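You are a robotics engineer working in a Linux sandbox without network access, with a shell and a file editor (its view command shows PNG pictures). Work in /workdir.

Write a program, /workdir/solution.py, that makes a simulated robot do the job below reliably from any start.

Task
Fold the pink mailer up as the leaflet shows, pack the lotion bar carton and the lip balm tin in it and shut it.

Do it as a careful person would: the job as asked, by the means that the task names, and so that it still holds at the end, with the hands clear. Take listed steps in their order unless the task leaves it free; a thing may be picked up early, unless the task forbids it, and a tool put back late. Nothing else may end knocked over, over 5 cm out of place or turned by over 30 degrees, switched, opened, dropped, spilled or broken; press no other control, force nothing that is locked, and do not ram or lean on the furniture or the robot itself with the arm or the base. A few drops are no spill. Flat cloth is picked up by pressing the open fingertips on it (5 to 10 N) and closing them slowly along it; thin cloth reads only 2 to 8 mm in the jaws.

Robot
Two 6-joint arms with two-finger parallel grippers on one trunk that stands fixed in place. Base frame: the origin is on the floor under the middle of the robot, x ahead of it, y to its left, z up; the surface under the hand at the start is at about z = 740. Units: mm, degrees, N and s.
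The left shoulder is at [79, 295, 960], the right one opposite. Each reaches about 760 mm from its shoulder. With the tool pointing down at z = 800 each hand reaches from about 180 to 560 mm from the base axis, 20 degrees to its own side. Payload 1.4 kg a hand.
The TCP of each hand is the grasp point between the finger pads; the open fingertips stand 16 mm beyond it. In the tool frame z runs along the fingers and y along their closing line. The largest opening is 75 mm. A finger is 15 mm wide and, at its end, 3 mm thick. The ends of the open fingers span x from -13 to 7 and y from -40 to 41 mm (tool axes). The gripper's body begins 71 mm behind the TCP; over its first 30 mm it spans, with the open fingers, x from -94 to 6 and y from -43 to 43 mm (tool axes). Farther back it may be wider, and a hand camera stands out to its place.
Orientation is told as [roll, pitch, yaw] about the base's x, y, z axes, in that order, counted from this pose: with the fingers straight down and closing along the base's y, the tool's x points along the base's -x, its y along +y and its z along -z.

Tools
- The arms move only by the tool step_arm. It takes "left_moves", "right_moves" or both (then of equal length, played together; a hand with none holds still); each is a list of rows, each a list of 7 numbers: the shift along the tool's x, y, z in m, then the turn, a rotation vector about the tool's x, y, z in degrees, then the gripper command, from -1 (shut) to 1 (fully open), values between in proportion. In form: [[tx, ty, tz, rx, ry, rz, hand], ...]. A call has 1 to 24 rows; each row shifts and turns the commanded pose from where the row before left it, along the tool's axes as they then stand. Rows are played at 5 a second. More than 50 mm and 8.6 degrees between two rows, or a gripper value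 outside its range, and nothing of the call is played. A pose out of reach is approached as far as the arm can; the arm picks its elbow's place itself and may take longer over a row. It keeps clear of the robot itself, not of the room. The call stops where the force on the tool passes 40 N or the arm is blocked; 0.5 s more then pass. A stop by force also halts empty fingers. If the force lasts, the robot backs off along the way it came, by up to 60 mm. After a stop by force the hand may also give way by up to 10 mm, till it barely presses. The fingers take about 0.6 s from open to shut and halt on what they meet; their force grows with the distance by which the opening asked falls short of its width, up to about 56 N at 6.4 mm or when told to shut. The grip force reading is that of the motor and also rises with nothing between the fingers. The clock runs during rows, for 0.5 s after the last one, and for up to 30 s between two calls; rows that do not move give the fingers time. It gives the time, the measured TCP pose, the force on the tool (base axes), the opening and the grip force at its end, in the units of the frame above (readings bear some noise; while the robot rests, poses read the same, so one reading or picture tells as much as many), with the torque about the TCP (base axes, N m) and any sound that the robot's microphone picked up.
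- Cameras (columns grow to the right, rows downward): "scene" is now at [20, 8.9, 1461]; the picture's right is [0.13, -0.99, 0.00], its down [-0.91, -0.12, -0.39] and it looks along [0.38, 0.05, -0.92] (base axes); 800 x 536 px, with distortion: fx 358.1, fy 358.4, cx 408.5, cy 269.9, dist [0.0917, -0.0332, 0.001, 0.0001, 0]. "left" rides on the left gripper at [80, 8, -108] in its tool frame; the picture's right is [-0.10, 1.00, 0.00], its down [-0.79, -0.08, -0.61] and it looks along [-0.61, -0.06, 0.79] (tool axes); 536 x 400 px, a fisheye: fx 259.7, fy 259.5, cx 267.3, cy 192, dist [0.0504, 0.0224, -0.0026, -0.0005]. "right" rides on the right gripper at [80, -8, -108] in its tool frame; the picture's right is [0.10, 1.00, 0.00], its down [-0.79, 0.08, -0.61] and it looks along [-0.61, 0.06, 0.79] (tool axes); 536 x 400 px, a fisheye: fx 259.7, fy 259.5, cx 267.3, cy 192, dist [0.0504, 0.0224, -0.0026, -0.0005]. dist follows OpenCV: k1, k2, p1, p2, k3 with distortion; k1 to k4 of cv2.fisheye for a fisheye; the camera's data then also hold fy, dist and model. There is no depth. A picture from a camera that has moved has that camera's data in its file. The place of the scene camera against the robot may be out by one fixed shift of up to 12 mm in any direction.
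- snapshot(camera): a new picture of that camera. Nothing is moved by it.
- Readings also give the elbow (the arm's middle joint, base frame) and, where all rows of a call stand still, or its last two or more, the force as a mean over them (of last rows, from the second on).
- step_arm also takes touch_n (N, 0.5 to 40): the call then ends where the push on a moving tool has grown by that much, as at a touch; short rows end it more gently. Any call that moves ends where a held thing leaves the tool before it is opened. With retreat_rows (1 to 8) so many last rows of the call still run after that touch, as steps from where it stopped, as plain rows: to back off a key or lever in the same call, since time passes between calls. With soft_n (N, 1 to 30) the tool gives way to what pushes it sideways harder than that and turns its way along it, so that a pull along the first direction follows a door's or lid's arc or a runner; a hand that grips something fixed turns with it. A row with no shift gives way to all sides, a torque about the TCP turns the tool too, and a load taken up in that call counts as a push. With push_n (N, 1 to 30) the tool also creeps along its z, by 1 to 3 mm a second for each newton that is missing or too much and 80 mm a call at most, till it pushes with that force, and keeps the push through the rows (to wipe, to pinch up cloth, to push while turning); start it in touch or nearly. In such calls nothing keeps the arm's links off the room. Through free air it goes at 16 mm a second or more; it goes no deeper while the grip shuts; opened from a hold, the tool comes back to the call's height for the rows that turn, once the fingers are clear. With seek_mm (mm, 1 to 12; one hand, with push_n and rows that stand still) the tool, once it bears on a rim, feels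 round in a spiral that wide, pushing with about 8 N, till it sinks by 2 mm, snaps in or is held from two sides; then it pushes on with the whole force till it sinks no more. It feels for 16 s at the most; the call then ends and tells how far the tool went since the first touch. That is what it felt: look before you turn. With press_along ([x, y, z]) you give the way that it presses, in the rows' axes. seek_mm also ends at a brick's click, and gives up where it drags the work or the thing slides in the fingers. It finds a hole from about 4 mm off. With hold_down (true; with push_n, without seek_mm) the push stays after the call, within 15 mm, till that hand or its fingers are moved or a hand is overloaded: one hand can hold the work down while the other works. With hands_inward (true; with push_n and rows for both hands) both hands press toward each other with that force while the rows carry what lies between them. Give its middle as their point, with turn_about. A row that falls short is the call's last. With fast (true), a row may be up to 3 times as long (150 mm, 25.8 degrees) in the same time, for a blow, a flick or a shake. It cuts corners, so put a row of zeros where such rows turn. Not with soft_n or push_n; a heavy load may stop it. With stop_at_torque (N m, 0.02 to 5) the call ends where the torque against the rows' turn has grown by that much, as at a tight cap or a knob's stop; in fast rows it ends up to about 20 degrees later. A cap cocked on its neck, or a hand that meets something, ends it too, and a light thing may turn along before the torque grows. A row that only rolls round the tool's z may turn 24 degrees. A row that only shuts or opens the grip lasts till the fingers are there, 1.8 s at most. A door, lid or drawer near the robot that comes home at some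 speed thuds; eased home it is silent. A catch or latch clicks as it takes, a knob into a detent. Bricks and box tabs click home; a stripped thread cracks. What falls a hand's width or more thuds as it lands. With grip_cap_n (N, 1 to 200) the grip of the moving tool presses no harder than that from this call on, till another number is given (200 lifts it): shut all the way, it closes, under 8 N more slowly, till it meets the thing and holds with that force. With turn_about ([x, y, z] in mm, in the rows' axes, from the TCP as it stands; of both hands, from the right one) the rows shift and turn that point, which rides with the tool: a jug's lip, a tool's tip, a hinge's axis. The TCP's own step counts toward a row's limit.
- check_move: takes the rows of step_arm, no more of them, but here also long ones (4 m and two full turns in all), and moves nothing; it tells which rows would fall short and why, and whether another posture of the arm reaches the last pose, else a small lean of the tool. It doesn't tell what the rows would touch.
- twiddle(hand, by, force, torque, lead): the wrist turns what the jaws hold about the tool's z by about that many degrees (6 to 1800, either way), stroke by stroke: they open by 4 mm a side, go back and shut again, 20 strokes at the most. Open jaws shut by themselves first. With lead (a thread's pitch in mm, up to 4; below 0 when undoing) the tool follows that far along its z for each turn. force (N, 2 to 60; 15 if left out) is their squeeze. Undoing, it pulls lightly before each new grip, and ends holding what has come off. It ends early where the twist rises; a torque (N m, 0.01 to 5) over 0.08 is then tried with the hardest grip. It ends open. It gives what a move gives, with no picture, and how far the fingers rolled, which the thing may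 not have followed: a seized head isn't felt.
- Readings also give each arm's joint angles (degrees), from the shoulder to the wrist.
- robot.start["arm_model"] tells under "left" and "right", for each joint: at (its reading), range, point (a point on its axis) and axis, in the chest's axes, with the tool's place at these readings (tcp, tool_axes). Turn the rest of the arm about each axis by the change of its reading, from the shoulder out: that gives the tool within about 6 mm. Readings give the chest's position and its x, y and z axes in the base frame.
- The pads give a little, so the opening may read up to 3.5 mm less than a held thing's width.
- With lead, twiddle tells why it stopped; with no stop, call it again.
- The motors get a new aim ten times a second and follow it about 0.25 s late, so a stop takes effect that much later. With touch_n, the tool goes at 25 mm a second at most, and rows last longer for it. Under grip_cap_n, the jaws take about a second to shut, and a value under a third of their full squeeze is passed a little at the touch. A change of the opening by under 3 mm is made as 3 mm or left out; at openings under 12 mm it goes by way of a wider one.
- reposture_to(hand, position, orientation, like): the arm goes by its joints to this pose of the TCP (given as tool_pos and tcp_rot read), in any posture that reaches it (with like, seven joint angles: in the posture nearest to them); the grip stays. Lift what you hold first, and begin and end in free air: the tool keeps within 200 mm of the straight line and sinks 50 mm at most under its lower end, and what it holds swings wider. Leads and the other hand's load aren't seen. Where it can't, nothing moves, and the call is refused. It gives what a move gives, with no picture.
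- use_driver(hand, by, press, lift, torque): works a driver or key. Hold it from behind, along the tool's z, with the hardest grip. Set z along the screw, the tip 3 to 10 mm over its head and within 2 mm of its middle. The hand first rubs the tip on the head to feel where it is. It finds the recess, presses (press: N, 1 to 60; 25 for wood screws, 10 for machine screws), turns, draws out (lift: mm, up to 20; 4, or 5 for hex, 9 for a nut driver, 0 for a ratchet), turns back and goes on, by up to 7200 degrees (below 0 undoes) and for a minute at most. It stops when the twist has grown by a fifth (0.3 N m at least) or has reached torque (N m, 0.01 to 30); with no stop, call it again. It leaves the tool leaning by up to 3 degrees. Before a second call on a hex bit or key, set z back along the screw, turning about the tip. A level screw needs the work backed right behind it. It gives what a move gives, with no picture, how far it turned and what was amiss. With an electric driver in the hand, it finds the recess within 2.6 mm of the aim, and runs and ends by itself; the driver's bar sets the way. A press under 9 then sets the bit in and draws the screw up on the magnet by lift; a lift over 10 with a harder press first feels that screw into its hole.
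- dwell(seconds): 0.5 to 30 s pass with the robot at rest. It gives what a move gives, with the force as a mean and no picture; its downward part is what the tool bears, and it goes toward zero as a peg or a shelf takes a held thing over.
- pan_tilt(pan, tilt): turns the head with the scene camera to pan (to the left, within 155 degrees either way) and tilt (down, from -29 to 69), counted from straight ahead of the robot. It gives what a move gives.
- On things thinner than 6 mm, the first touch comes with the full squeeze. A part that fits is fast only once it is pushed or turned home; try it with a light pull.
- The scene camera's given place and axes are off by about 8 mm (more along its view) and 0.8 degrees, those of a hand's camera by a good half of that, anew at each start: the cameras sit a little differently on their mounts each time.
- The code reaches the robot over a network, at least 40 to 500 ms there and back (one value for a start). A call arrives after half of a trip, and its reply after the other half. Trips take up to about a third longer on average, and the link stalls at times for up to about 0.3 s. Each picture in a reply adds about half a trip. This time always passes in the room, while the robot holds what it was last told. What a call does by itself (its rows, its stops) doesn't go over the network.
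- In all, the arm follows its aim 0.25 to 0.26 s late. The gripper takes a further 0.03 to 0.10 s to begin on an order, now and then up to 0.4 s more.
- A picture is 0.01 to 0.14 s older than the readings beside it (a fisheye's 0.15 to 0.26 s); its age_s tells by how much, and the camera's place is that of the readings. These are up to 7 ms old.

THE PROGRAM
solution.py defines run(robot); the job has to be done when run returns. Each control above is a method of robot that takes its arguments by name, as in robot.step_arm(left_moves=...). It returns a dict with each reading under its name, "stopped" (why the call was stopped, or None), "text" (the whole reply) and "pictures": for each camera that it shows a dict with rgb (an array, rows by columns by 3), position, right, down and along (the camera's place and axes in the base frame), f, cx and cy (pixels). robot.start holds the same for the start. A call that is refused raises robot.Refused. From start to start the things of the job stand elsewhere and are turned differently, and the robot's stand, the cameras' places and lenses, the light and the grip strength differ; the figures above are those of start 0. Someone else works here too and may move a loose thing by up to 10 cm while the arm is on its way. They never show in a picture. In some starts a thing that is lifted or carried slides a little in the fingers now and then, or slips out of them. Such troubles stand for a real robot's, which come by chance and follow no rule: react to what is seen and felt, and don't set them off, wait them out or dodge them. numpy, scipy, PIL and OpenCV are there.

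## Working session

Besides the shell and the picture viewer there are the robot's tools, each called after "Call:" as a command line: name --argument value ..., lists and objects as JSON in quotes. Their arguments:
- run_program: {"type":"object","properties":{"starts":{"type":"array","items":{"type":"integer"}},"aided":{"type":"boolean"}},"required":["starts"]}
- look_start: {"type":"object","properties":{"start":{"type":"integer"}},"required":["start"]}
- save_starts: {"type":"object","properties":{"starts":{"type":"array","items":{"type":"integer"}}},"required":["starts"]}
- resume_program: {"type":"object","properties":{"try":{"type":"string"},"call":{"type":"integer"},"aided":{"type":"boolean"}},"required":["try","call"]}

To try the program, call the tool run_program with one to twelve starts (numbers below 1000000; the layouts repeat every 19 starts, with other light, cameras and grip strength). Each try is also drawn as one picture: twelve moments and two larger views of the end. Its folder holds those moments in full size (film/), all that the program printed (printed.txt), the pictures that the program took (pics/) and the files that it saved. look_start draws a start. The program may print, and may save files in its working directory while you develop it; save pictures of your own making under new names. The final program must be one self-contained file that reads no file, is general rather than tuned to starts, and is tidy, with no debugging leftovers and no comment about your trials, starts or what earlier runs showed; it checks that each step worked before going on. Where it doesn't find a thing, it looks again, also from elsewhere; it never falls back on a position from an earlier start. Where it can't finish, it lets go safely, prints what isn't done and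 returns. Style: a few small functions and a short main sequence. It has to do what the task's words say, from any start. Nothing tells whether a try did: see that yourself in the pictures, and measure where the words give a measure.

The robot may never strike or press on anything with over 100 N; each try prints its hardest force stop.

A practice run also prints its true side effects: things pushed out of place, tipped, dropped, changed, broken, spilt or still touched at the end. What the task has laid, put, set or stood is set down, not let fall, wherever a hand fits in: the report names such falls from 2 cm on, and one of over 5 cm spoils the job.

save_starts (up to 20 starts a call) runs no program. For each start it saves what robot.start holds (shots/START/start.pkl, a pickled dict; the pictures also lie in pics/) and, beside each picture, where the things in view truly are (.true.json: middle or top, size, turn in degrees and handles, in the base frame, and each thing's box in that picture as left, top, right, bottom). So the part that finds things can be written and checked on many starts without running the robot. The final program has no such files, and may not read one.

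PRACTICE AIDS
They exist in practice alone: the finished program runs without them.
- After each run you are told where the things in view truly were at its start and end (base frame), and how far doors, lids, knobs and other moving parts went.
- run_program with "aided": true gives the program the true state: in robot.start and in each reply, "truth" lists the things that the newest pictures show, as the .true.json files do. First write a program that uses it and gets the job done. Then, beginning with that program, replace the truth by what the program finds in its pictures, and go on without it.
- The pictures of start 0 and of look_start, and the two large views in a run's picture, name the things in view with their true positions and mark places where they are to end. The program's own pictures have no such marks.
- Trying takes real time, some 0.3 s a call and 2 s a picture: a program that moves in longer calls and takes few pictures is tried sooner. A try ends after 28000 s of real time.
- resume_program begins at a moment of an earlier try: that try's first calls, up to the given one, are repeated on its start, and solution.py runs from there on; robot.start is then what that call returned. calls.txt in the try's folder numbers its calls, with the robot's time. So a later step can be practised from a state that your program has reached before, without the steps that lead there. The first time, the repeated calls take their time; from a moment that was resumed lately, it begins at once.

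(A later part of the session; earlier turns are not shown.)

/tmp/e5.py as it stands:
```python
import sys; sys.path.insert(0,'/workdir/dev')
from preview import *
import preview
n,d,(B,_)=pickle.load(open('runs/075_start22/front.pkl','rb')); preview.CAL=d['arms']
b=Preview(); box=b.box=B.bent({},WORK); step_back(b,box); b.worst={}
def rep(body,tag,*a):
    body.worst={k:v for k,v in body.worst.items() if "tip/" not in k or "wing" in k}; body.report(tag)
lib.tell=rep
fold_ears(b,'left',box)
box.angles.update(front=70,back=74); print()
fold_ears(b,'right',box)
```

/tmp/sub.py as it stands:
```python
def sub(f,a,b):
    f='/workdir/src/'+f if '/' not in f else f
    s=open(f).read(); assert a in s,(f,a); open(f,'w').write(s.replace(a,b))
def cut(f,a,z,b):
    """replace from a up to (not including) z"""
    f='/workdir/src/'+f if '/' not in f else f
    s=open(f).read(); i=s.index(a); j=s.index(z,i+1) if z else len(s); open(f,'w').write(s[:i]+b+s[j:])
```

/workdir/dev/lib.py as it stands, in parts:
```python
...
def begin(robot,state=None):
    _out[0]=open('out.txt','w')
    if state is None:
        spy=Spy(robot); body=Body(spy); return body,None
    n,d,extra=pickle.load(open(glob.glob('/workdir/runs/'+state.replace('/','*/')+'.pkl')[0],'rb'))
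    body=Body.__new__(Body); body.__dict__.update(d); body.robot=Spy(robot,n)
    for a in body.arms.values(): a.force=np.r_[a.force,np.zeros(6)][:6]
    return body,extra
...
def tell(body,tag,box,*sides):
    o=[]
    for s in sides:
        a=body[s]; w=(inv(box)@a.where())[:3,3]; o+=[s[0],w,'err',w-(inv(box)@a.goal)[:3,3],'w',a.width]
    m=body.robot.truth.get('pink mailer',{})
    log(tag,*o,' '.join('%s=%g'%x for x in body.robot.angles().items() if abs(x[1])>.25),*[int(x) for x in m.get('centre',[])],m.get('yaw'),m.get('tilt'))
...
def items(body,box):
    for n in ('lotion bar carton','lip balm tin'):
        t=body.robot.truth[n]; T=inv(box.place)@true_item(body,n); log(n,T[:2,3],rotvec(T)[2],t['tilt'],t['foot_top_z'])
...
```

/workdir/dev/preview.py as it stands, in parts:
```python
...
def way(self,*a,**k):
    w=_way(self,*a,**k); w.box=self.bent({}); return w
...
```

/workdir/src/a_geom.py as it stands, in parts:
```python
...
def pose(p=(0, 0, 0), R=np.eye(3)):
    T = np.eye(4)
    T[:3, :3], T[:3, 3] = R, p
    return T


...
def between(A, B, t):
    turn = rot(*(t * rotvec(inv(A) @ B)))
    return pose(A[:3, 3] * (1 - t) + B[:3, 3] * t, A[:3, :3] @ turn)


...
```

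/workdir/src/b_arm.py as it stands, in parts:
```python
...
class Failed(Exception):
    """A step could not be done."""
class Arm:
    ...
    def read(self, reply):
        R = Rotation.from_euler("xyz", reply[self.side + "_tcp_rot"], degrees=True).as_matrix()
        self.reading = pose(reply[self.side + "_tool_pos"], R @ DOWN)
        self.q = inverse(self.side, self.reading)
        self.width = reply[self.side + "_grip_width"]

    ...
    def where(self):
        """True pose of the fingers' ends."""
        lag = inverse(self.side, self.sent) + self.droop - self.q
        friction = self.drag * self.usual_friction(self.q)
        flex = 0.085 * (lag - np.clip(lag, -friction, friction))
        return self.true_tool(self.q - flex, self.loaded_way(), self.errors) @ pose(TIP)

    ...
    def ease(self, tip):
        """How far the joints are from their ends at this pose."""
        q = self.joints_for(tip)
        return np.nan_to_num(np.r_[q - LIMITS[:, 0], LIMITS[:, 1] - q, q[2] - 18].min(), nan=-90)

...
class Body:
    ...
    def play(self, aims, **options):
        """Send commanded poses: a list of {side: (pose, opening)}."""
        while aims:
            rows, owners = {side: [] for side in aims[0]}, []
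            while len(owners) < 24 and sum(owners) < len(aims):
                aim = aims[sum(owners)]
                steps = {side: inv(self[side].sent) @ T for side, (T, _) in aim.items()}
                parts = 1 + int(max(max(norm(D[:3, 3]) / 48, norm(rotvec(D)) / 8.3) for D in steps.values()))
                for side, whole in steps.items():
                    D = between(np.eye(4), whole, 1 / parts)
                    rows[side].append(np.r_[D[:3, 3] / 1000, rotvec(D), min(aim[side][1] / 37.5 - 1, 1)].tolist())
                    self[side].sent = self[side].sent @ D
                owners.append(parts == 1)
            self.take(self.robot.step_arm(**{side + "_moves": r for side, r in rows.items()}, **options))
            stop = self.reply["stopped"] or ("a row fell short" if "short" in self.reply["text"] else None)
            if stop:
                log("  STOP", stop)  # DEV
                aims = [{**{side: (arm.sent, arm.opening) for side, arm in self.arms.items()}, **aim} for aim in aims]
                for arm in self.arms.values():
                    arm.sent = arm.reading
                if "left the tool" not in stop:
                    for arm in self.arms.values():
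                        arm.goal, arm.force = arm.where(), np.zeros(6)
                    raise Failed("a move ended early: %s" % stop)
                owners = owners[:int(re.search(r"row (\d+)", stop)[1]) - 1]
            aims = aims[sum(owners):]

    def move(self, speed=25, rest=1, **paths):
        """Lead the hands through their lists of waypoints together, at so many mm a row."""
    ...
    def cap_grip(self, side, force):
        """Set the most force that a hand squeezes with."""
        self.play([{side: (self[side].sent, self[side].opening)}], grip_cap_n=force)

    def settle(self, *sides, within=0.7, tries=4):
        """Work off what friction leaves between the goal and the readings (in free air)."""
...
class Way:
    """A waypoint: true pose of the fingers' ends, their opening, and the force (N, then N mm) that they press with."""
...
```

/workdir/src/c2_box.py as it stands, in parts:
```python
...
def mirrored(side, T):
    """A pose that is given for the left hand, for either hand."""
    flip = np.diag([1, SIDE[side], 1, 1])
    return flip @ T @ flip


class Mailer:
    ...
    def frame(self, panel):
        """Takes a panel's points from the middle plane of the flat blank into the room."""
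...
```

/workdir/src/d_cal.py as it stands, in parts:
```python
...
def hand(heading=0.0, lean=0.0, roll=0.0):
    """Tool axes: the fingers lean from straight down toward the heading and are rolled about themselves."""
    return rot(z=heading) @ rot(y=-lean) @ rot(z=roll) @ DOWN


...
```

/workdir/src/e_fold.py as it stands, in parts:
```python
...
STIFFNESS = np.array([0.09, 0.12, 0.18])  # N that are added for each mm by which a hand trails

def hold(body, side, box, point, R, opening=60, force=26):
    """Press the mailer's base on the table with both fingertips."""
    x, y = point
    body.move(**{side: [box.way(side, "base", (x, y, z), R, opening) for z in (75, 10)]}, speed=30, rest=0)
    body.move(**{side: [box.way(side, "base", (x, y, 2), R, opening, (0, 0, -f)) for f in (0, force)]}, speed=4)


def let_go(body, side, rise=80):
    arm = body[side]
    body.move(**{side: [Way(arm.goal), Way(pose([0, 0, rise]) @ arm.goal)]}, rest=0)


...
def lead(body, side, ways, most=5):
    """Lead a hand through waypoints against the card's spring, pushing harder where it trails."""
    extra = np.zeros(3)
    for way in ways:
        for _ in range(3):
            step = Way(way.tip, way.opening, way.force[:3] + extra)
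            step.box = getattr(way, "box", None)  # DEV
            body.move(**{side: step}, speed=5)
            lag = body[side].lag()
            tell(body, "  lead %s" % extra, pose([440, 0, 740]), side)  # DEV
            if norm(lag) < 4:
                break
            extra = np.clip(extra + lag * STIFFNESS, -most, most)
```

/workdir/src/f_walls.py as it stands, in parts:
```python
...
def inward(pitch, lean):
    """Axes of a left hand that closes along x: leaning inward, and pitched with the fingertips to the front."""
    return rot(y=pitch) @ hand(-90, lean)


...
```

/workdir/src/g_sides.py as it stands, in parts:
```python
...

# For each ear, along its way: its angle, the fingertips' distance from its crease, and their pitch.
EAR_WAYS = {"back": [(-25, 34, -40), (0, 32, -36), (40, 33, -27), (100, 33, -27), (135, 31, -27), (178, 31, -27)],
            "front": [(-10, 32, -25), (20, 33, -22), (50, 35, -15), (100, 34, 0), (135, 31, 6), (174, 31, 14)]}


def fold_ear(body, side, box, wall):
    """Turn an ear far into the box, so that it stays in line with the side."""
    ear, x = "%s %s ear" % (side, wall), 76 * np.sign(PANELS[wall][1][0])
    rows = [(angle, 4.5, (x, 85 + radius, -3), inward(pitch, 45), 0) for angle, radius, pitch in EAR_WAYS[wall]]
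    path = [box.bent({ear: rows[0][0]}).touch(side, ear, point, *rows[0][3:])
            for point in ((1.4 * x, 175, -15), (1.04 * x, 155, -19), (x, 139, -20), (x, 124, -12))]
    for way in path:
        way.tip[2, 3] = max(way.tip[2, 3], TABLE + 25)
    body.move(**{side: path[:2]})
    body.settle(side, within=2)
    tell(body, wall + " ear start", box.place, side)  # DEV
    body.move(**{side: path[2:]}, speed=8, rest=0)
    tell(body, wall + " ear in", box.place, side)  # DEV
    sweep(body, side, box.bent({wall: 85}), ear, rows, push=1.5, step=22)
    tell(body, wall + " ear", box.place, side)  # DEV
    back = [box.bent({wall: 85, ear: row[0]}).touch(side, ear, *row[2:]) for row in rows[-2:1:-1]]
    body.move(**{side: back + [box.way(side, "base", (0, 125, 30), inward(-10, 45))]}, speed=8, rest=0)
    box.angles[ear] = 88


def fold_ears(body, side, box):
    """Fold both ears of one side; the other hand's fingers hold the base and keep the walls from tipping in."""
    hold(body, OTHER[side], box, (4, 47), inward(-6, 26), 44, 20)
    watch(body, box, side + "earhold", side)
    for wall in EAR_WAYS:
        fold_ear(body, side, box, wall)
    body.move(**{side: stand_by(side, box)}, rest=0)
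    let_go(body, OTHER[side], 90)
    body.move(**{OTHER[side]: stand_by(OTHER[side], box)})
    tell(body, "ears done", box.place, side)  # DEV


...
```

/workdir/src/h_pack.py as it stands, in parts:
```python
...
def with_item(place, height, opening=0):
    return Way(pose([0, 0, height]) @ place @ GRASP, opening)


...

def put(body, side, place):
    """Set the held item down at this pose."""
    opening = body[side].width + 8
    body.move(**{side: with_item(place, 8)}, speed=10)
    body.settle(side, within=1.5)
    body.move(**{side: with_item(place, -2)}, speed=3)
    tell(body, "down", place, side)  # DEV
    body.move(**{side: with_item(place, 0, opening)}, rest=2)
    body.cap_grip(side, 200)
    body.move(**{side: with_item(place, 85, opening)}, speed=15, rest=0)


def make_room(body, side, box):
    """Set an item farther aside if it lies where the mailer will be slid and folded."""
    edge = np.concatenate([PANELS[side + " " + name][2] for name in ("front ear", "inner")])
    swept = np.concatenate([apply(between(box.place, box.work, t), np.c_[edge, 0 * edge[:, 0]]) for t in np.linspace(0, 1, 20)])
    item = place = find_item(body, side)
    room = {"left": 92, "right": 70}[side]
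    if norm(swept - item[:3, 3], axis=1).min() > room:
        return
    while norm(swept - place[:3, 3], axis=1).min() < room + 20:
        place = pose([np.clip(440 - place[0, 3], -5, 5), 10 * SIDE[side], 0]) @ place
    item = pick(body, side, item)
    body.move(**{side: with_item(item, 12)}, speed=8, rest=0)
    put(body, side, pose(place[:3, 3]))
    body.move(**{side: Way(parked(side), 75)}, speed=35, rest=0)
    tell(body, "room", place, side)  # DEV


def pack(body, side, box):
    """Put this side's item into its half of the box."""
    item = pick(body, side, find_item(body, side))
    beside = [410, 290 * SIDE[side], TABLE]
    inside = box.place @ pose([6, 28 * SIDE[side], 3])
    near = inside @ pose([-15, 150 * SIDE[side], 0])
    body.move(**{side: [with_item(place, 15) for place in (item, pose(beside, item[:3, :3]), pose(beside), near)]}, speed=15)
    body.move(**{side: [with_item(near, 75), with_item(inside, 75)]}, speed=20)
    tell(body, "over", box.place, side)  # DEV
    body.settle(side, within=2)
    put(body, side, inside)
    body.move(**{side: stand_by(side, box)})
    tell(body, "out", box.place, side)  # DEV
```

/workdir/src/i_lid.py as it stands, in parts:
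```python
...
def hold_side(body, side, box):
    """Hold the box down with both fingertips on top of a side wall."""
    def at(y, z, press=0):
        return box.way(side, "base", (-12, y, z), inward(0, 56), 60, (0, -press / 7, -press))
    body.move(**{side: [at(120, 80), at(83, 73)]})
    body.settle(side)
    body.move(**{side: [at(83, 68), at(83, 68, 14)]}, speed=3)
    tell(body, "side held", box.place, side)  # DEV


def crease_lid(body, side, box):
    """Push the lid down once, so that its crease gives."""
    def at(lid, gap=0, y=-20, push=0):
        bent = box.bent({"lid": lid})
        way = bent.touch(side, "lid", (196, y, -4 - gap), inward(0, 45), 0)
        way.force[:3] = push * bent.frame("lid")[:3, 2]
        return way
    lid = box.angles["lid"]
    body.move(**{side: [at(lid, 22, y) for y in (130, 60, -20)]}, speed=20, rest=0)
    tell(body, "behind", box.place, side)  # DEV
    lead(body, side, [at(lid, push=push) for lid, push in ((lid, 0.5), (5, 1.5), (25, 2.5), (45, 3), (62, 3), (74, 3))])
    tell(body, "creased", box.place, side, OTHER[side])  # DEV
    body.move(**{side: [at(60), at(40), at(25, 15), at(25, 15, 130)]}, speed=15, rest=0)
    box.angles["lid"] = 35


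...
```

```bash
cd /workdir; cat > /tmp/l.sh <<'E'
#!/bin/bash
# l.sh run 'start regex' nlines 'keys regex'
python3 - "$@" <<'P'
import sys,re,glob
d,pat,n,keys=sys.argv[1:5]
L=[l for l in open(sorted(glob.glob('/workdir/runs/'+d))[-1]+'/out.txt').read().splitlines() if not l.startswith('MARK')]
i=max([k for k,l in enumerate(L) if re.search(pat,l)][:1] or [len(L)-int(n)])
for l in L[i:i+int(n)]:
    l=re.sub(r' (\w+)=(-?[\d.]+)',lambda m:' %s%d'%(m[1],round(float(m[2]))) if re.fullmatch(keys,m[1]) else '',l)
    l=re.sub(r'(?<!f )(?<![\d.])-?\d+\.\d*',lambda m:'%d'%round(float(m[0])),l); l=re.sub(r' +',' ',l).replace('[ ','[').replace(' ]',']').replace(' err ','')
    print(l[:170])
P
E
chmod +x /tmp/l.sh; for s in 19 23; do /tmp/l.sh 077_start$s '^back ear start' 22 'B|Lbe' | cut -c1-100; done;  /tmp/l.sh 077_start26 '^itemleft' 7 'x'; /tmp/l.sh 077_start26 '^low l' 14 'L[oti]|F|B'
```

```text
back ear start l [99 142 28][0 2 0] w 0 B90 Lbe-28 432 3 741 -89 0
back ear in l [91 125 32][12 10 6] w 0 B90 Lbe-27 432 3 741 -89 0
 sweep -3 -22 f 1.5 l [84 129 -14][8 12 -11] w 0 B94 Lbe-5 432 3 741 -89 0
 sweep 0 -18 f 2.7 l [84 128 -13][8 11 -10] w 0 B94 432 3 741 -89 0
 sweep 3 -1 f 3.8 l [81 124 -6][5 6 -3] w 0 B94 Lbe17 432 3 741 -89 0
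 sweep 20 19 f 4.1 l [76 119 -3][0 1 0] w 0 B94 Lbe35 431 3 741 -89 0
 sweep 41 30 f 4.1 l [76 119 -9][0 1 -6] w 0 B94 Lbe40 430 4 742 -88 0
 sweep 52 33 f 4.5 l [76 118 -14][0 0 -10] w 0 B94 Lbe43 429 4 742 -87 0
 sweep 55 57 f 4.5 l [75 118 -2][-1 0 1] w 0 B93 Lbe65 429 4 741 -87 0
 sweep 79 98 f 4.4 l [75 123 8][-1 5 11] w 0 B82 Lbe106 429 4 741 -87 0
 sweep 120 135 f 2.8 l [85 118 5][9 1 8] w 0 B77 Lbe141 429 4 741 -87 0
 sweep 157 162 f 1.7 l [81 114 0][5 -2 3] w 0 B77 Lbe172 429 4 741 -87 0
 sweep 178 163 f 1.4 l [74 116 -11][-2 0 -8] w 0 B77 Lbe172 429 4 741 -88 0
 sweep 178 162 f 2.8 l [73 115 -11][-3 -1 -8] w 0 B77 Lbe172 429 4 741 -88 0
 sweep 178 165 f 4.4 l [73 116 -10][-3 0 -7] w 0 B77 Lbe172 430 3 741 -88 0
 sweep 178 165 f 4.5 l [73 116 -10][-3 0 -7] w 0 B77 Lbe172 430 3 741 -88 0
 sweep 178 165 f 4.5 l [73 116 -10][-3 0 -7] w 0 B77 Lbe172 431 3 741 -88 0
 sweep 178 165 f 4.5 l [73 116 -10][-3 0 -7] w 0 B77 Lbe172 431 3 741 -88 0
 sweep 178 165 f 4.5 l [73 116 -10][-3 0 -7] w 0 B77 Lbe172 431 3 741 -88 0
stuck B77 Lbe172 [431, 3, 741] -88 0
File "g_sides.py", line 48, in fold_ear | sweep(body, side, box.bent({wall: 85}), ear, rows,,) | Fil
lib.Failed: the left back ear did not fold
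back ear start l [101 141 28][2 0 0] w 0 B88 Lbe-23 434 -4 741 -90 0
back ear in l [92 122 32][12 6 7] w 0 B88 Lbe-21 434 -4 741 -90 0
 sweep -3 -21 f 1.5 l [83 124 -13][7 7 -10] w 0 B94 Lbe4 434 -4 741 -90 0
 sweep 0 -4 f 2.6 l [80 121 -6][4 4 -3] w 0 B94 Lbe20 434 -4 741 -90 0
 sweep 17 7 f 2.9 l [78 118 -9][2 1 -6] w 0 B95 Lbe29 434 -4 741 -90 0
 sweep 29 14 f 3.6 l [77 119 -11][1 1 -8] w 0 B95 Lbe30 432 -4 742 -89 0
 sweep 36 19 f 4.5 l [77 119 -13][1 1 -10] w 0 B95 Lbe31 431 -4 742 -89 0
 sweep 41 21 f 4.5 l [76 119 -14][0 1 -11] w 0 B95 Lbe32 431 -4 742 -89 0
 sweep 43 22 f 4.5 l [76 119 -15][0 1 -12] w 0 B95 Lbe32 431 -4 742 -88 0
 sweep 44 22 f 4.5 l [76 119 -15][0 1 -12] w 0 B95 Lbe33 431 -4 742 -88 0
 sweep 44 23 f 4.5 l [76 119 -15][0 1 -12] w 0 B95 Lbe33 431 -4 742 -88 0
 sweep 45 23 f 4.5 l [76 119 -15][0 1 -12] w 0 B95 Lbe34 431 -4 742 -88 0
 sweep 45 24 f 4.5 l [76 118 -15][0 0 -12] w 0 B95 Lbe34 431 -4 742 -88 0
 sweep 46 24 f 4.5 l [76 118 -15][0 0 -12] w 0 B95 Lbe34 431 -4 742 -88 0
 sweep 46 24 f 4.5 l [76 119 -16][0 1 -13] w 0 B95 Lbe35 430 -4 742 -88 0
 sweep 46 25 f 4.5 l [76 119 -15][0 1 -12] w 0 B95 Lbe35 430 -4 742 -88 0
 sweep 47 25 f 4.5 l [76 119 -15][0 1 -12] w 0 B95 Lbe35 430 -4 742 -88 0
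 sweep 47 25 f 4.5 l [76 119 -15][0 1 -12] w 0 B95 Lbe36 430 -4 742 -88 0
 sweep 47 26 f 4.5 l [76 119 -15][0 1 -12] w 0 B95 Lbe36 430 -4 742 -88 0
stuck B94 Lbe36 [430, -4, 742] -88 0
File "g_sides.py", line 48, in fold_ear | sweep(body, side, box.bent({wall: 85}), ear, rows,,) | Fil
lib.Failed: the left back ear did not fold
itemleft [451, -112, 741] -119 0
lotion bar carton [595 199] True
gripped l [1 13 24][1 13 18] w 0 451 -112 741 -119 0
down l [2 0 7][2 0 3] w 0 451 -112 741 -119 0
room l [-44 -239 191][-2 6 1] w 75 451 -112 741 -119 0
itemright [451, -112, 741] -119 0
lip balm tin [603 -381] True
low l [23 76 28][-1 -9 6] w 36 F87 B90 Lo89 Lt97 Li52 394 6 741 -90 0
pinch 24 l [25 80 28][1 -5 8] w 22 F87 B90 Lo89 Lt98 Li63 395 6 741 -90 0
pinch 17 l [24 80 28][2 -4 3] w 18 F87 B89 Lo90 Lt84 Li82 395 6 742 -90 0
 STOP stopped in row 5 (left hand): the held thing left the tool; the commanded pose is now the measured one
pinch 12 l [21 86 31][1 1 2] w 13 F87 B88 Lo90 Lt70 Li107 394 7 741 -90 0
 STOP stopped in row 2 (right hand): the force on the tool passed its limit at 40 N (the readings are from after the stop); the commanded pose is now the measured one
 166, in move | self.play(aims + aims[-1:] * rest) | File "b_arm.py", line 149, in play | raise Failed("a move ended early: %s" % stop)
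lib.Failed: a move ended early: stopped in row 2 (right hand): the force on the tool passed its limit at 40 N (the readings are from after the stop); the commanded pose i
```

```bash
cd /workdir; /tmp/l.sh 077_start34 '^lid held' 70 'lid|tuck|.w' | grep -v '^wing [0-9]'
```

```text
lid held l [151 58 1][-4 3 1] w 2 lid-10 Rw1 414 -18 743 -94 1
lidheld lid-10 Rw1 [414, -18, 743] -94 1
behind tuck r [256 -15 -22][0 0 3] w 0 lid-10 tuck1 Rw1 414 -18 742 -94 0
 sweep 15 0 f 0.0 r [261 -16 -15][6 -1 -12] w 0 lid-10 tuck7 Rw1 414 -18 742 -94 0
 sweep 15 0 f 1.3 r [261 -16 -14][6 -1 -11] w 0 lid-10 tuck8 Rw1 414 -18 742 -94 0
 sweep 15 0 f 2.6 r [261 -16 -13][6 -1 -10] w 0 lid-10 tuck9 Rw1 414 -18 742 -94 0
 sweep 15 5 f 3.7 r [261 -16 -10][6 -2 -8] w 0 lid-10 tuck12 Rw1 414 -18 742 -94 0
 sweep 20 17 f 4.5 r [262 -16 -5][6 -1 -2] w 0 lid-10 tuck20 Rw1 415 -18 742 -94 0
 sweep 32 38 f 4.7 r [260 -16 2][5 -1 5] w 0 lid-10 tuck37 Rw1 415 -18 742 -95 0
 sweep 53 40 f 4.1 r [256 -15 -12][2 0 -9] w 0 lid-10 tuck42 Rw1 414 -19 742 -94 0
 sweep 55 50 f 5.7 r [255 -15 -6][2 0 -4] w 0 lid-10 tuck54 Rw1 414 -19 742 -94 0
 sweep 65 72 f 6.0 r [253 -14 2][0 1 5] w 0 lid-10 tuck77 Rw1 414 -19 741 -94 0
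 sweep 87 110 f 5.1 r [262 -16 14][10 -1 17] w 0 lid-10 tuck110 Rw1 414 -19 741 -94 0
 sweep 125 126 f 1.5 r [262 -16 -2][10 -1 1] w 0 lid-10 tuck132 Rw1 414 -19 742 -94 0
tuck in r [185 -16 42][-6 -1 7] w 0 lid-10 tuck132 Rw1 414 -19 742 -94 0
behind wing r [154 -117 -15][-1 0 0] w 6 lid-11 tuck68 Rw1 414 -19 741 -94 0
squeezed r [151 -52 8][-4 4 8] w 6 lid-12 tuck68 Lw0 Rw172 410 -19 742 -94 0
wing lid-12 tuck68 Lw-1 Rw172 [410, -19, 742] -94 0
behind wing l [154 118 -16][-1 1 -2] w 6 lid-12 tuck68 Lw-1 Rw172 410 -19 742 -94 0
squeezed l [150 55 3][-5 0 3] w 6 lid-12 tuck68 Lw172 Rw172 409 -20 742 -94 0
wings lid-17 tuck68 Lw98 Rw104 [411, -19, 741] -94 0
side held l [-16 78 69][-4 -5 -1] w 60 lid-17 tuck68 Lw98 Rw104 411 -17 741 -94 0
behind r [96 22 135][-5 2 0] w 0 lid-17 tuck68 Lw98 Rw104 411 -17 741 -94 0
 lead [0 0 0] r [45 14 140][0 -1 -2] w 0 lid-11 tuck68 Lw98 Rw104 411 -17 741 -94 0
 lead [0 0 0] r [8 16 141][-6 -1 -5] w 0 lid8 tuck68 Lw98 Rw104 411 -17 741 -94 0
 lead [0 0 1] r [8 16 142][-6 0 -3] w 0 lid8 tuck68 Lw98 Rw104 411 -17 741 -94 0
 lead [1 0 2] r [10 18 145][-4 2 -1] w 0 lid6 tuck68 Lw98 Rw103 411 -17 741 -94 0
 lead [1 0 2] r [1 17 147][15 -1 8] w 0 lid10 tuck68 Lw99 Rw103 408 -17 741 -96 0
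 lead [0 0 0] r [-1 16 147][14 -2 8] w 0 lid11 tuck68 Lw100 Rw103 406 -17 741 -97 0
 lead [-2 0 -1] r [-1 15 148][13 -3 8] w 0 lid11 tuck68 Lw100 Rw103 406 -17 741 -97 0
 lead [-3 1 -3] r [-41 16 121][-3 -3 -3] w 0 lid34 tuck68 Lw112 Rw103 386 -11 741 -110 0
 lead [-2 1 -2] r [-42 16 121][-3 -3 -3] w 0 lid34 tuck68 Lw112 Rw103 386 -11 741 -110 0
 lead [-2 2 -1] r [-42 16 121][-3 -3 -4] w 0 lid34 tuck68 Lw112 Rw103 386 -11 741 -110 0
 lead [-2 2 -1] r [-39 19 118][16 -1 13] w 0 lid35 tuck67 Lw112 Rw103 386 -11 741 -110 0
 lead [-3 2 -3] r [-38 18 117][16 -2 12] w 0 lid35 tuck67 Lw112 Rw103 386 -11 741 -110 0
 lead [-5 2 -5] r [-38 18 117][16 -2 12] w 0 lid35 tuck66 Lw112 Rw103 386 -11 741 -110 0
 lead [-5 2 -5] r [-29 21 109][32 1 20] w 0 lid36 tuck65 Lw112 Rw103 386 -11 741 -110 0
 lead [-5 2 -5] r [-29 21 109][32 1 20] w 0 lid36 tuck65 Lw112 Rw103 386 -11 741 -110 0
 lead [-5 2 -5] r [-29 21 109][32 1 20] w 0 lid36 tuck65 Lw112 Rw103 386 -11 741 -110 0
creased r [4 22 109][32 2 20] w 0 l [-21 74 66][-9 -9 -4] w 60 lid36 tuck65 Lw112 Rw103 386 -11 741 -110 0
creased lid16 tuck66 Lw106 Rw103 [386, -11, 741] -110 0
astride r [12 19 160][-1 -1 0] w 52 lid16 tuck66 Lw106 Rw103 386 -11 741 -110 0
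 lead [0 0 0] r [-40 22 151][0 1 2] w 52 lid16 tuck66 Lw106 Rw103 386 -11 741 -110 0
 lead [0 0 0] r [-65 33 125][5 1 8] w 44 lid35 tuck96 Lw112 Rw103 386 -11 741 -110 0
 lead [0 0 -1] r [-65 33 125][5 1 8] w 44 lid35 tuck97 Lw112 Rw103 386 -11 741 -110 0
 lead [-1 0 -3] r [-65 33 125][5 1 8] w 44 lid35 tuck97 Lw112 Rw103 386 -11 741 -110 0
 lead [-1 0 -4] r [-65 33 117][2 3 6] w 34 lid42 tuck114 Lw116 Rw103 386 -11 741 -110 0
 lead [-2 -1 -5] r [-64 33 117][2 2 6] w 34 lid42 tuck115 Lw116 Rw103 386 -11 741 -110 0
 lead [-2 -1 -5] r [-64 32 117][3 2 6] w 34 lid42 tuck115 Lw116 Rw103 386 -11 741 -110 0
 lead [-2 -1 -5] r [-66 35 115][8 1 18] w 36 lid45 tuck116 Lw119 Rw103 386 -11 741 -111 0
 lead [-3 -1 -5] r [-67 35 114][8 2 18] w 36 lid45 tuck116 Lw119 Rw103 386 -11 741 -111 0
 lead [-3 -2 -5] r [-67 36 114][7 2 18] w 36 lid46 tuck116 Lw120 Rw103 386 -11 741 -111 0
 lead [-4 -2 -5] r [-70 36 110][9 2 28] w 37 lid51 tuck116 Lw134 Rw103 386 -11 741 -111 0
 lead [-5 -2 -5] r [-68 35 109][10 0 27] w 37 lid51 tuck116 Lw134 Rw103 386 -11 741 -111 0
 lead [-5 -2 -5] r [-69 35 109][10 0 27] w 37 lid51 tuck116 Lw134 Rw103 386 -11 741 -111 0
tucked r [-18 24 109][9 4 27] w 37 l [-14 66 66][-5 -11 -4] w 60 lid51 tuck116 Lw134 Rw103 386 -11 741 -111 0
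```

```bash
cd /workdir; for f in $(grep -l '^side held' runs/*/out.txt); do d=$(basename $(dirname $f)); echo $d $(grep -E '^(side held|creased r|tucked|down r \[ *-?[0-9.]+ +[12])' $f | sed -E 's/ r \[[^]]*\] err \[[^]]*\] w [0-9.]+//; s/ [A-Za-z]+=-?[0-9.]+//g; s/([0-9])\.[0-9]*/\1/g; s/ w [0-9]+//; s/err \[[^]]*\]//' ) | cut -c1-200; done; for s in 26 34; do /tmp/l.sh 077_start$s '^back ear start' 64 '.[bf]e' | grep sweep | sed -E 's/ sweep ([-0-9]+) ([-0-9]+) f ([0-9.]+) [lr] .* w 0/\2:\3/; s/ [0-9]+ -?[0-9]+ 74.*//; s/ .[fb]e(-2[0-9]|-[1-9]|8[4-9]|9[0-3])\b//g; s/ .[fb]e/>/' | tr '\n' ' '; echo; done
```

```text
071_start7 side held l [-9 87 69] 438 2 741 -91 0
072_start7 side held l [-11 79 69] 438 3 741 -91 0
073_start7 side held l [-10 85 71 ] 438 2 741 -91 0 creased l [-10 85 70] 438 2 741 -91 0 tucked l [-10 84 70] 439 1 741 -91 0 down l [-10 85 70] 436 0 741 -93 0
075_start22 side held l [-11 84 69] 411 8 741 -91 0 creased l [-8 86 68] 411 8 741 -91 0 tucked l [-8 86 68 ] 411 8 741 -91 0 down l [-8 86 67] 411 8 741 -91 0
077_start34 side held l [-15 78 68] 411 -17 741 -94 0 creased l [-20 74 66 ] 386 -11 741 -110 0 tucked l [-14 66 65] 386 -11 741 -111 0
-18:1.5>5 -2:2.4>20 8:2.8>28 16:3.5>30 21:4.4>34 22:4.5>35 23:4.5>35 24:4.5>35 24:4.5>36 25:4.5>36 28:4.5>40 38:4.5>50 79:4.5 115:3.1>119 145:1.9>144 172:1.4>172 171:1.1>172 14:1.5>19 Lbe94 38:1.4>45 Lbe94 64:1.2>71 Lbe94 83:1.0>94 104:1.1>109 Lbe94 125:1.2>123 Lbe94 147:1.3>138 Lbe94 171:1.3>152 Lbe94 -25:1.5>79 Lbe94 -22:2.9>79 Lbe94 -19:4.1>79 Lbe94 Rbe1 -9:4.5>79 Lbe94 Rbe11 36:4.5>79 Lbe94 Rbe56 77:3.0>79 Lbe94 Rbe81 101:1.6>79 Lbe94 Rbe107 127:1.4>79 Lbe94 Rbe126 155:1.1>79 Lbe94 Rbe144 180:0.7>79 Lbe94 Rbe168 17:1.5>79 Lbe94 Rfe15 40:1.2>79 Lbe94 Rfe41 69:1.1>79 Lbe94 Rfe73 85:0.6>79 Lbe94 Rfe94 102:1.0>79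 Lbe94 Rfe109 123:1.4>79 Lbe94 Rfe127 145:1.5>79 Lbe94 Rfe142 165:1.5>79 Lbe94 Rfe157 172:1.6>79 Lbe94 Rfe162 
-24:1.5 -18:2.8>2 -3:3.8>17 15:4.2>36 25:4.4>41 39:4.5>52 84:4.5 119:2.7>122 148:1.7>146 171:1.2>172 172:1.1>172 172:1.7>172 171:2.3>172 171:2.9>172 171:3.5>172 171:4.1>172 171:4.5>172 19:1.5>20 Lbe102 41:1.1>45 Lbe102 64:1.1>73 Lbe102 85:0.9>94 Lbe102 102:1.1>110 Lbe102 122:1.4>125 Lbe102 145:1.5>140 Lbe102 166:1.5>153 Lbe102 174:1.6>161 Lbe102 -24:1.5>99 -19:2.8>99 -7:3.9>99 Rbe10 42:4.5>99 Rbe61 79:2.6>99 103:1.5>99 Rbe112 125:1.3>99 Rbe129 151:1.3>98 Rbe145 180:1.1>97 Rbe169 17:1.5>96 Rfe19 37:1.2>96 Rfe42 60:1.3>96 Rfe69 81:1.2>96 99:1.3>96 Rfe108 122:1.6>96 Rfe126 147:1.5>96 Rfe142 168:1.3>96 Rfe155 174:1.4>96 Rfe160 
```

```bash
cd /workdir; python3 - <<'E'
exec(open('/tmp/sub.py').read())
cut('g_sides.py',"# For each ear, along","    ear, x =",'''# For each ear, along its way: its angle, the fingertips' distance from its crease, and their pitch.
EAR_WAYS = {"back": [(-25, 34, -20), (0, 32, -14), (40, 33, -6), (100, 33, 0), (135, 31, -12), (173, 31, -22)],
            "front": [(-10, 32, -25), (20, 33, -22), (50, 35, -15), (100, 34, 0), (135, 31, 6), (176, 31, 14)]}


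def fold_ear(body, side, box, wall):
    """Turn an ear far into the box, so that it stays in line with the side."""
''')
sub('g_sides.py','(angle, 4.5, (x,','(angle, 6.5, (x,')
sub('g_sides.py','{wall: 85','{wall: 76')
sub('g_sides.py','inward(-6, 26), 44, 20)','inward(-6, 26), 44, 20, spread=22)')
sub('g_sides.py','(4, 47)','(7, 47)')
sub('g_sides.py',"hold the base and keep the walls from tipping in","hold the base and spread the long walls")
cut('e_fold.py','def hold(','def let_go','''def hold(body, side, box, point, R, opening, force, spread=0):
    """Press the mailer's base on the table with both fingertips."""
    def at(z, wider=0, press=0):
        return box.way(side, "base", (*point, z), R, opening + wider, (0, 0, -press))
    body.move(**{side: [at(75), at(10), at(9, spread)]}, speed=30, rest=0)
    body.move(**{side: [at(2, spread), at(2, spread, force)]}, speed=4)


''')
sub('e_fold.py','''            extra = np.clip(extra + lag * STIFFNESS, -most, most)
''','''            extra = np.clip(extra + lag * STIFFNESS, -most, most)
        if norm(lag) > 14:
            raise Failed("the %s hand is held up" % side)
''')
cut('i_lid.py','    body.move(**{side: [at(120, 80), at(83, 73)]})','def crease_lid','''    body.move(**{side: at(120, 80)}, rest=0)
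    y = 85
    for _ in range(4):
        body.move(**{side: at(y, 73)})
        body.settle(side)
        body.move(**{side: [at(y, 68), at(y, 68, 14)]}, speed=3)
        tell(body, "side held", box.place, side)  # DEV
        _, out, up = mirrored(side, inv(box.frame("base")) @ body[side].where())[:3, 3]
        if abs(out - 85.5) < 2 and up > 62:
            return
        body.move(**{side: at(y, 68)}, rest=0)
        y += np.clip(0.7 * (85.5 - out), -3, 3)
    raise Failed("the box could not be held by its side")


''')
sub('b_arm.py','''                aims = [{**{side: (arm.sent, arm.opening) for side, arm in self.arms.items()}, **aim} for aim in aims]
                for arm in self.arms.values():
                    arm.sent = arm.reading
                if "left the tool" not in stop:
                    for arm in self.arms.values():
                        arm.goal, arm.force = arm.where(), np.zeros(6)
                    raise Failed("a move ended early: %s" % stop)
                owners = owners[:int(re.search(r"row (\\d+)", stop)[1]) - 1]
            aims = aims[sum(owners):]
''','''                aims = self.resume(stop, aims, owners)
            else:
                aims = aims[sum(owners):]

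    def resume(self, stop, aims, owners):
        """A stop takes the pressure off both hands. Gives the aims that are left, if card only slid from the jaws."""
        before = {side: (arm.sent, arm.opening) for side, arm in self.arms.items()}
        for arm in self.arms.values():
            arm.sent = arm.reading
        if "left the tool" not in stop:
            for arm in self.arms.values():
                arm.goal, arm.force = arm.where(), np.zeros(6)
            raise Failed("a move ended early: %s" % stop)
        done = sum(owners[:int(re.search(r"row (\\d+)", stop)[1]) - 1])
        aims = [{**before, **aim} for aim in aims[done:]]
        return [{side: (between(self[side].sent, T, t), opening) for side, (T, opening) in aims[0].items()}
                for t in (0.25, 0.5, 0.75)] + aims
''')
cut('h_pack.py','GRASP =','def put(','''def with_item(place, height, opening=0, pitch=0):
    """The waypoint of a hand round an item; pitched with the fingertips ahead, it reaches farther."""
    return Way(pose(place[:3, 3] + [0, 0, 6 + height], rot(y=-pitch) @ place[:3, :3] @ hand(0, 24)), opening)


def pick(body, side, item):
    """Grip the item that lies at this pose lightly by its sides and lift it a little; gives its pose as the hand has it."""
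    arm = body[side]
    item = max((item, item @ pose(R=rot(z=180))), key=lambda T: arm.ease(with_item(T, 20, pitch=8).tip))
    pitch = next((p for p in (0, 3, 6, 9) if arm.ease(with_item(item, 30, pitch=p).tip) > 18), 12)
    beside = [410, 290 * SIDE[side], TABLE]
    body.move(**{side: [with_item(pose(beside), 90, 75), with_item(pose(beside, item[:3, :3]), 50, 75), with_item(item, 30, 75, pitch)]})
    body.settle(side, within=2)
    body.move(**{side: with_item(item, pitch / 3, 75, pitch)}, speed=8)
    body.settle(side, within=1.2)
    tell(body, "round %d" % pitch, item, side)  # DEV
    body.cap_grip(side, 9)
    body.move(**{side: with_item(item, pitch / 3, 0, pitch)}, rest=6)
    tell(body, "gripped", item, side)  # DEV
    body.move(**{side: with_item(item, 14, 0, pitch)}, speed=8)
    return item


''')
sub('h_pack.py','''    body.move(**{side: with_item(item, 12)}, speed=8, rest=0)
''','')
sub('h_pack.py','for place in (item, pose(beside, item[:3, :3])','for place in (pose(beside, item[:3, :3])')
E
sed -i 's/B.bent({},WORK)/B.bent(dict(back=78,front=78,lid=-10),WORK)/' /tmp/e5.py;  python3 /tmp/e5.py | grep -vE 'f 1.5 *(hands [45].)?$' | cut -c1-150 | head -16; python3 dev/reach.py '076*' 8 | cut -c1-200
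```

```text
leftearhold    r tip/base -26
back ear start 
back ear in    l finger/left wing -9, l body/left wing 6
  sweep -3 -3 f 1.5 l finger/left back ear -3
  sweep 19 19 f 1.5 l finger/left back ear 0
  sweep 173 173 f 1.5 hands 39, l body/left wing 6
back ear       
front ear start hands 43
front ear in   
front ear      
ears done      hands 46

rightearhold   l tip/base -26
back ear start 
back ear in    r finger/right wing -4
  sweep -3 -3 f 1.5 r finger/right back ear -3
19 [-8.8 -1.3] 445.0 
20 [5.47 2.93] 445.0 
21 [-2.84 10.02] 445.0 
23 [-9.97  8.  ] 445.0 
24 [-3.64  6.84] 445.0 
25 [-2.91 -3.88] 445.0 
26 [ 29.63 -10.54] 445.0 
27 [  7.19 -10.2 ] 445.0 
28 [22.85  1.45] 445.0 
31 [-16.88  11.84] 439.0 
33 [0.78 2.02] 445.0 
34 [-6.13 11.62] 445.0 astride: rJ4 3
```

```bash
cd /workdir; python3 - <<'E'
exec(open('/tmp/sub.py').read())
sub('g_sides.py','(-25, 34, -20), (0, 32, -14)','(-25, 34, -27), (0, 32, -15)')
sub('g_sides.py','(x, 139, -20), (x, 124, -12)','(x, 139, -18), (x, 124, -10)')
E
python3 /tmp/e5.py | grep -vE 'f 1.5 *(hands [45].)?$' | cut -c1-150 | head -5
```

```text
leftearhold    r tip/base -26
back ear start 
back ear in    l finger/left wing 0
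  sweep -3 -3 f 1.5 l finger/left back ear -1
  sweep 19 19 f 1.5 l finger/left back ear 0
```

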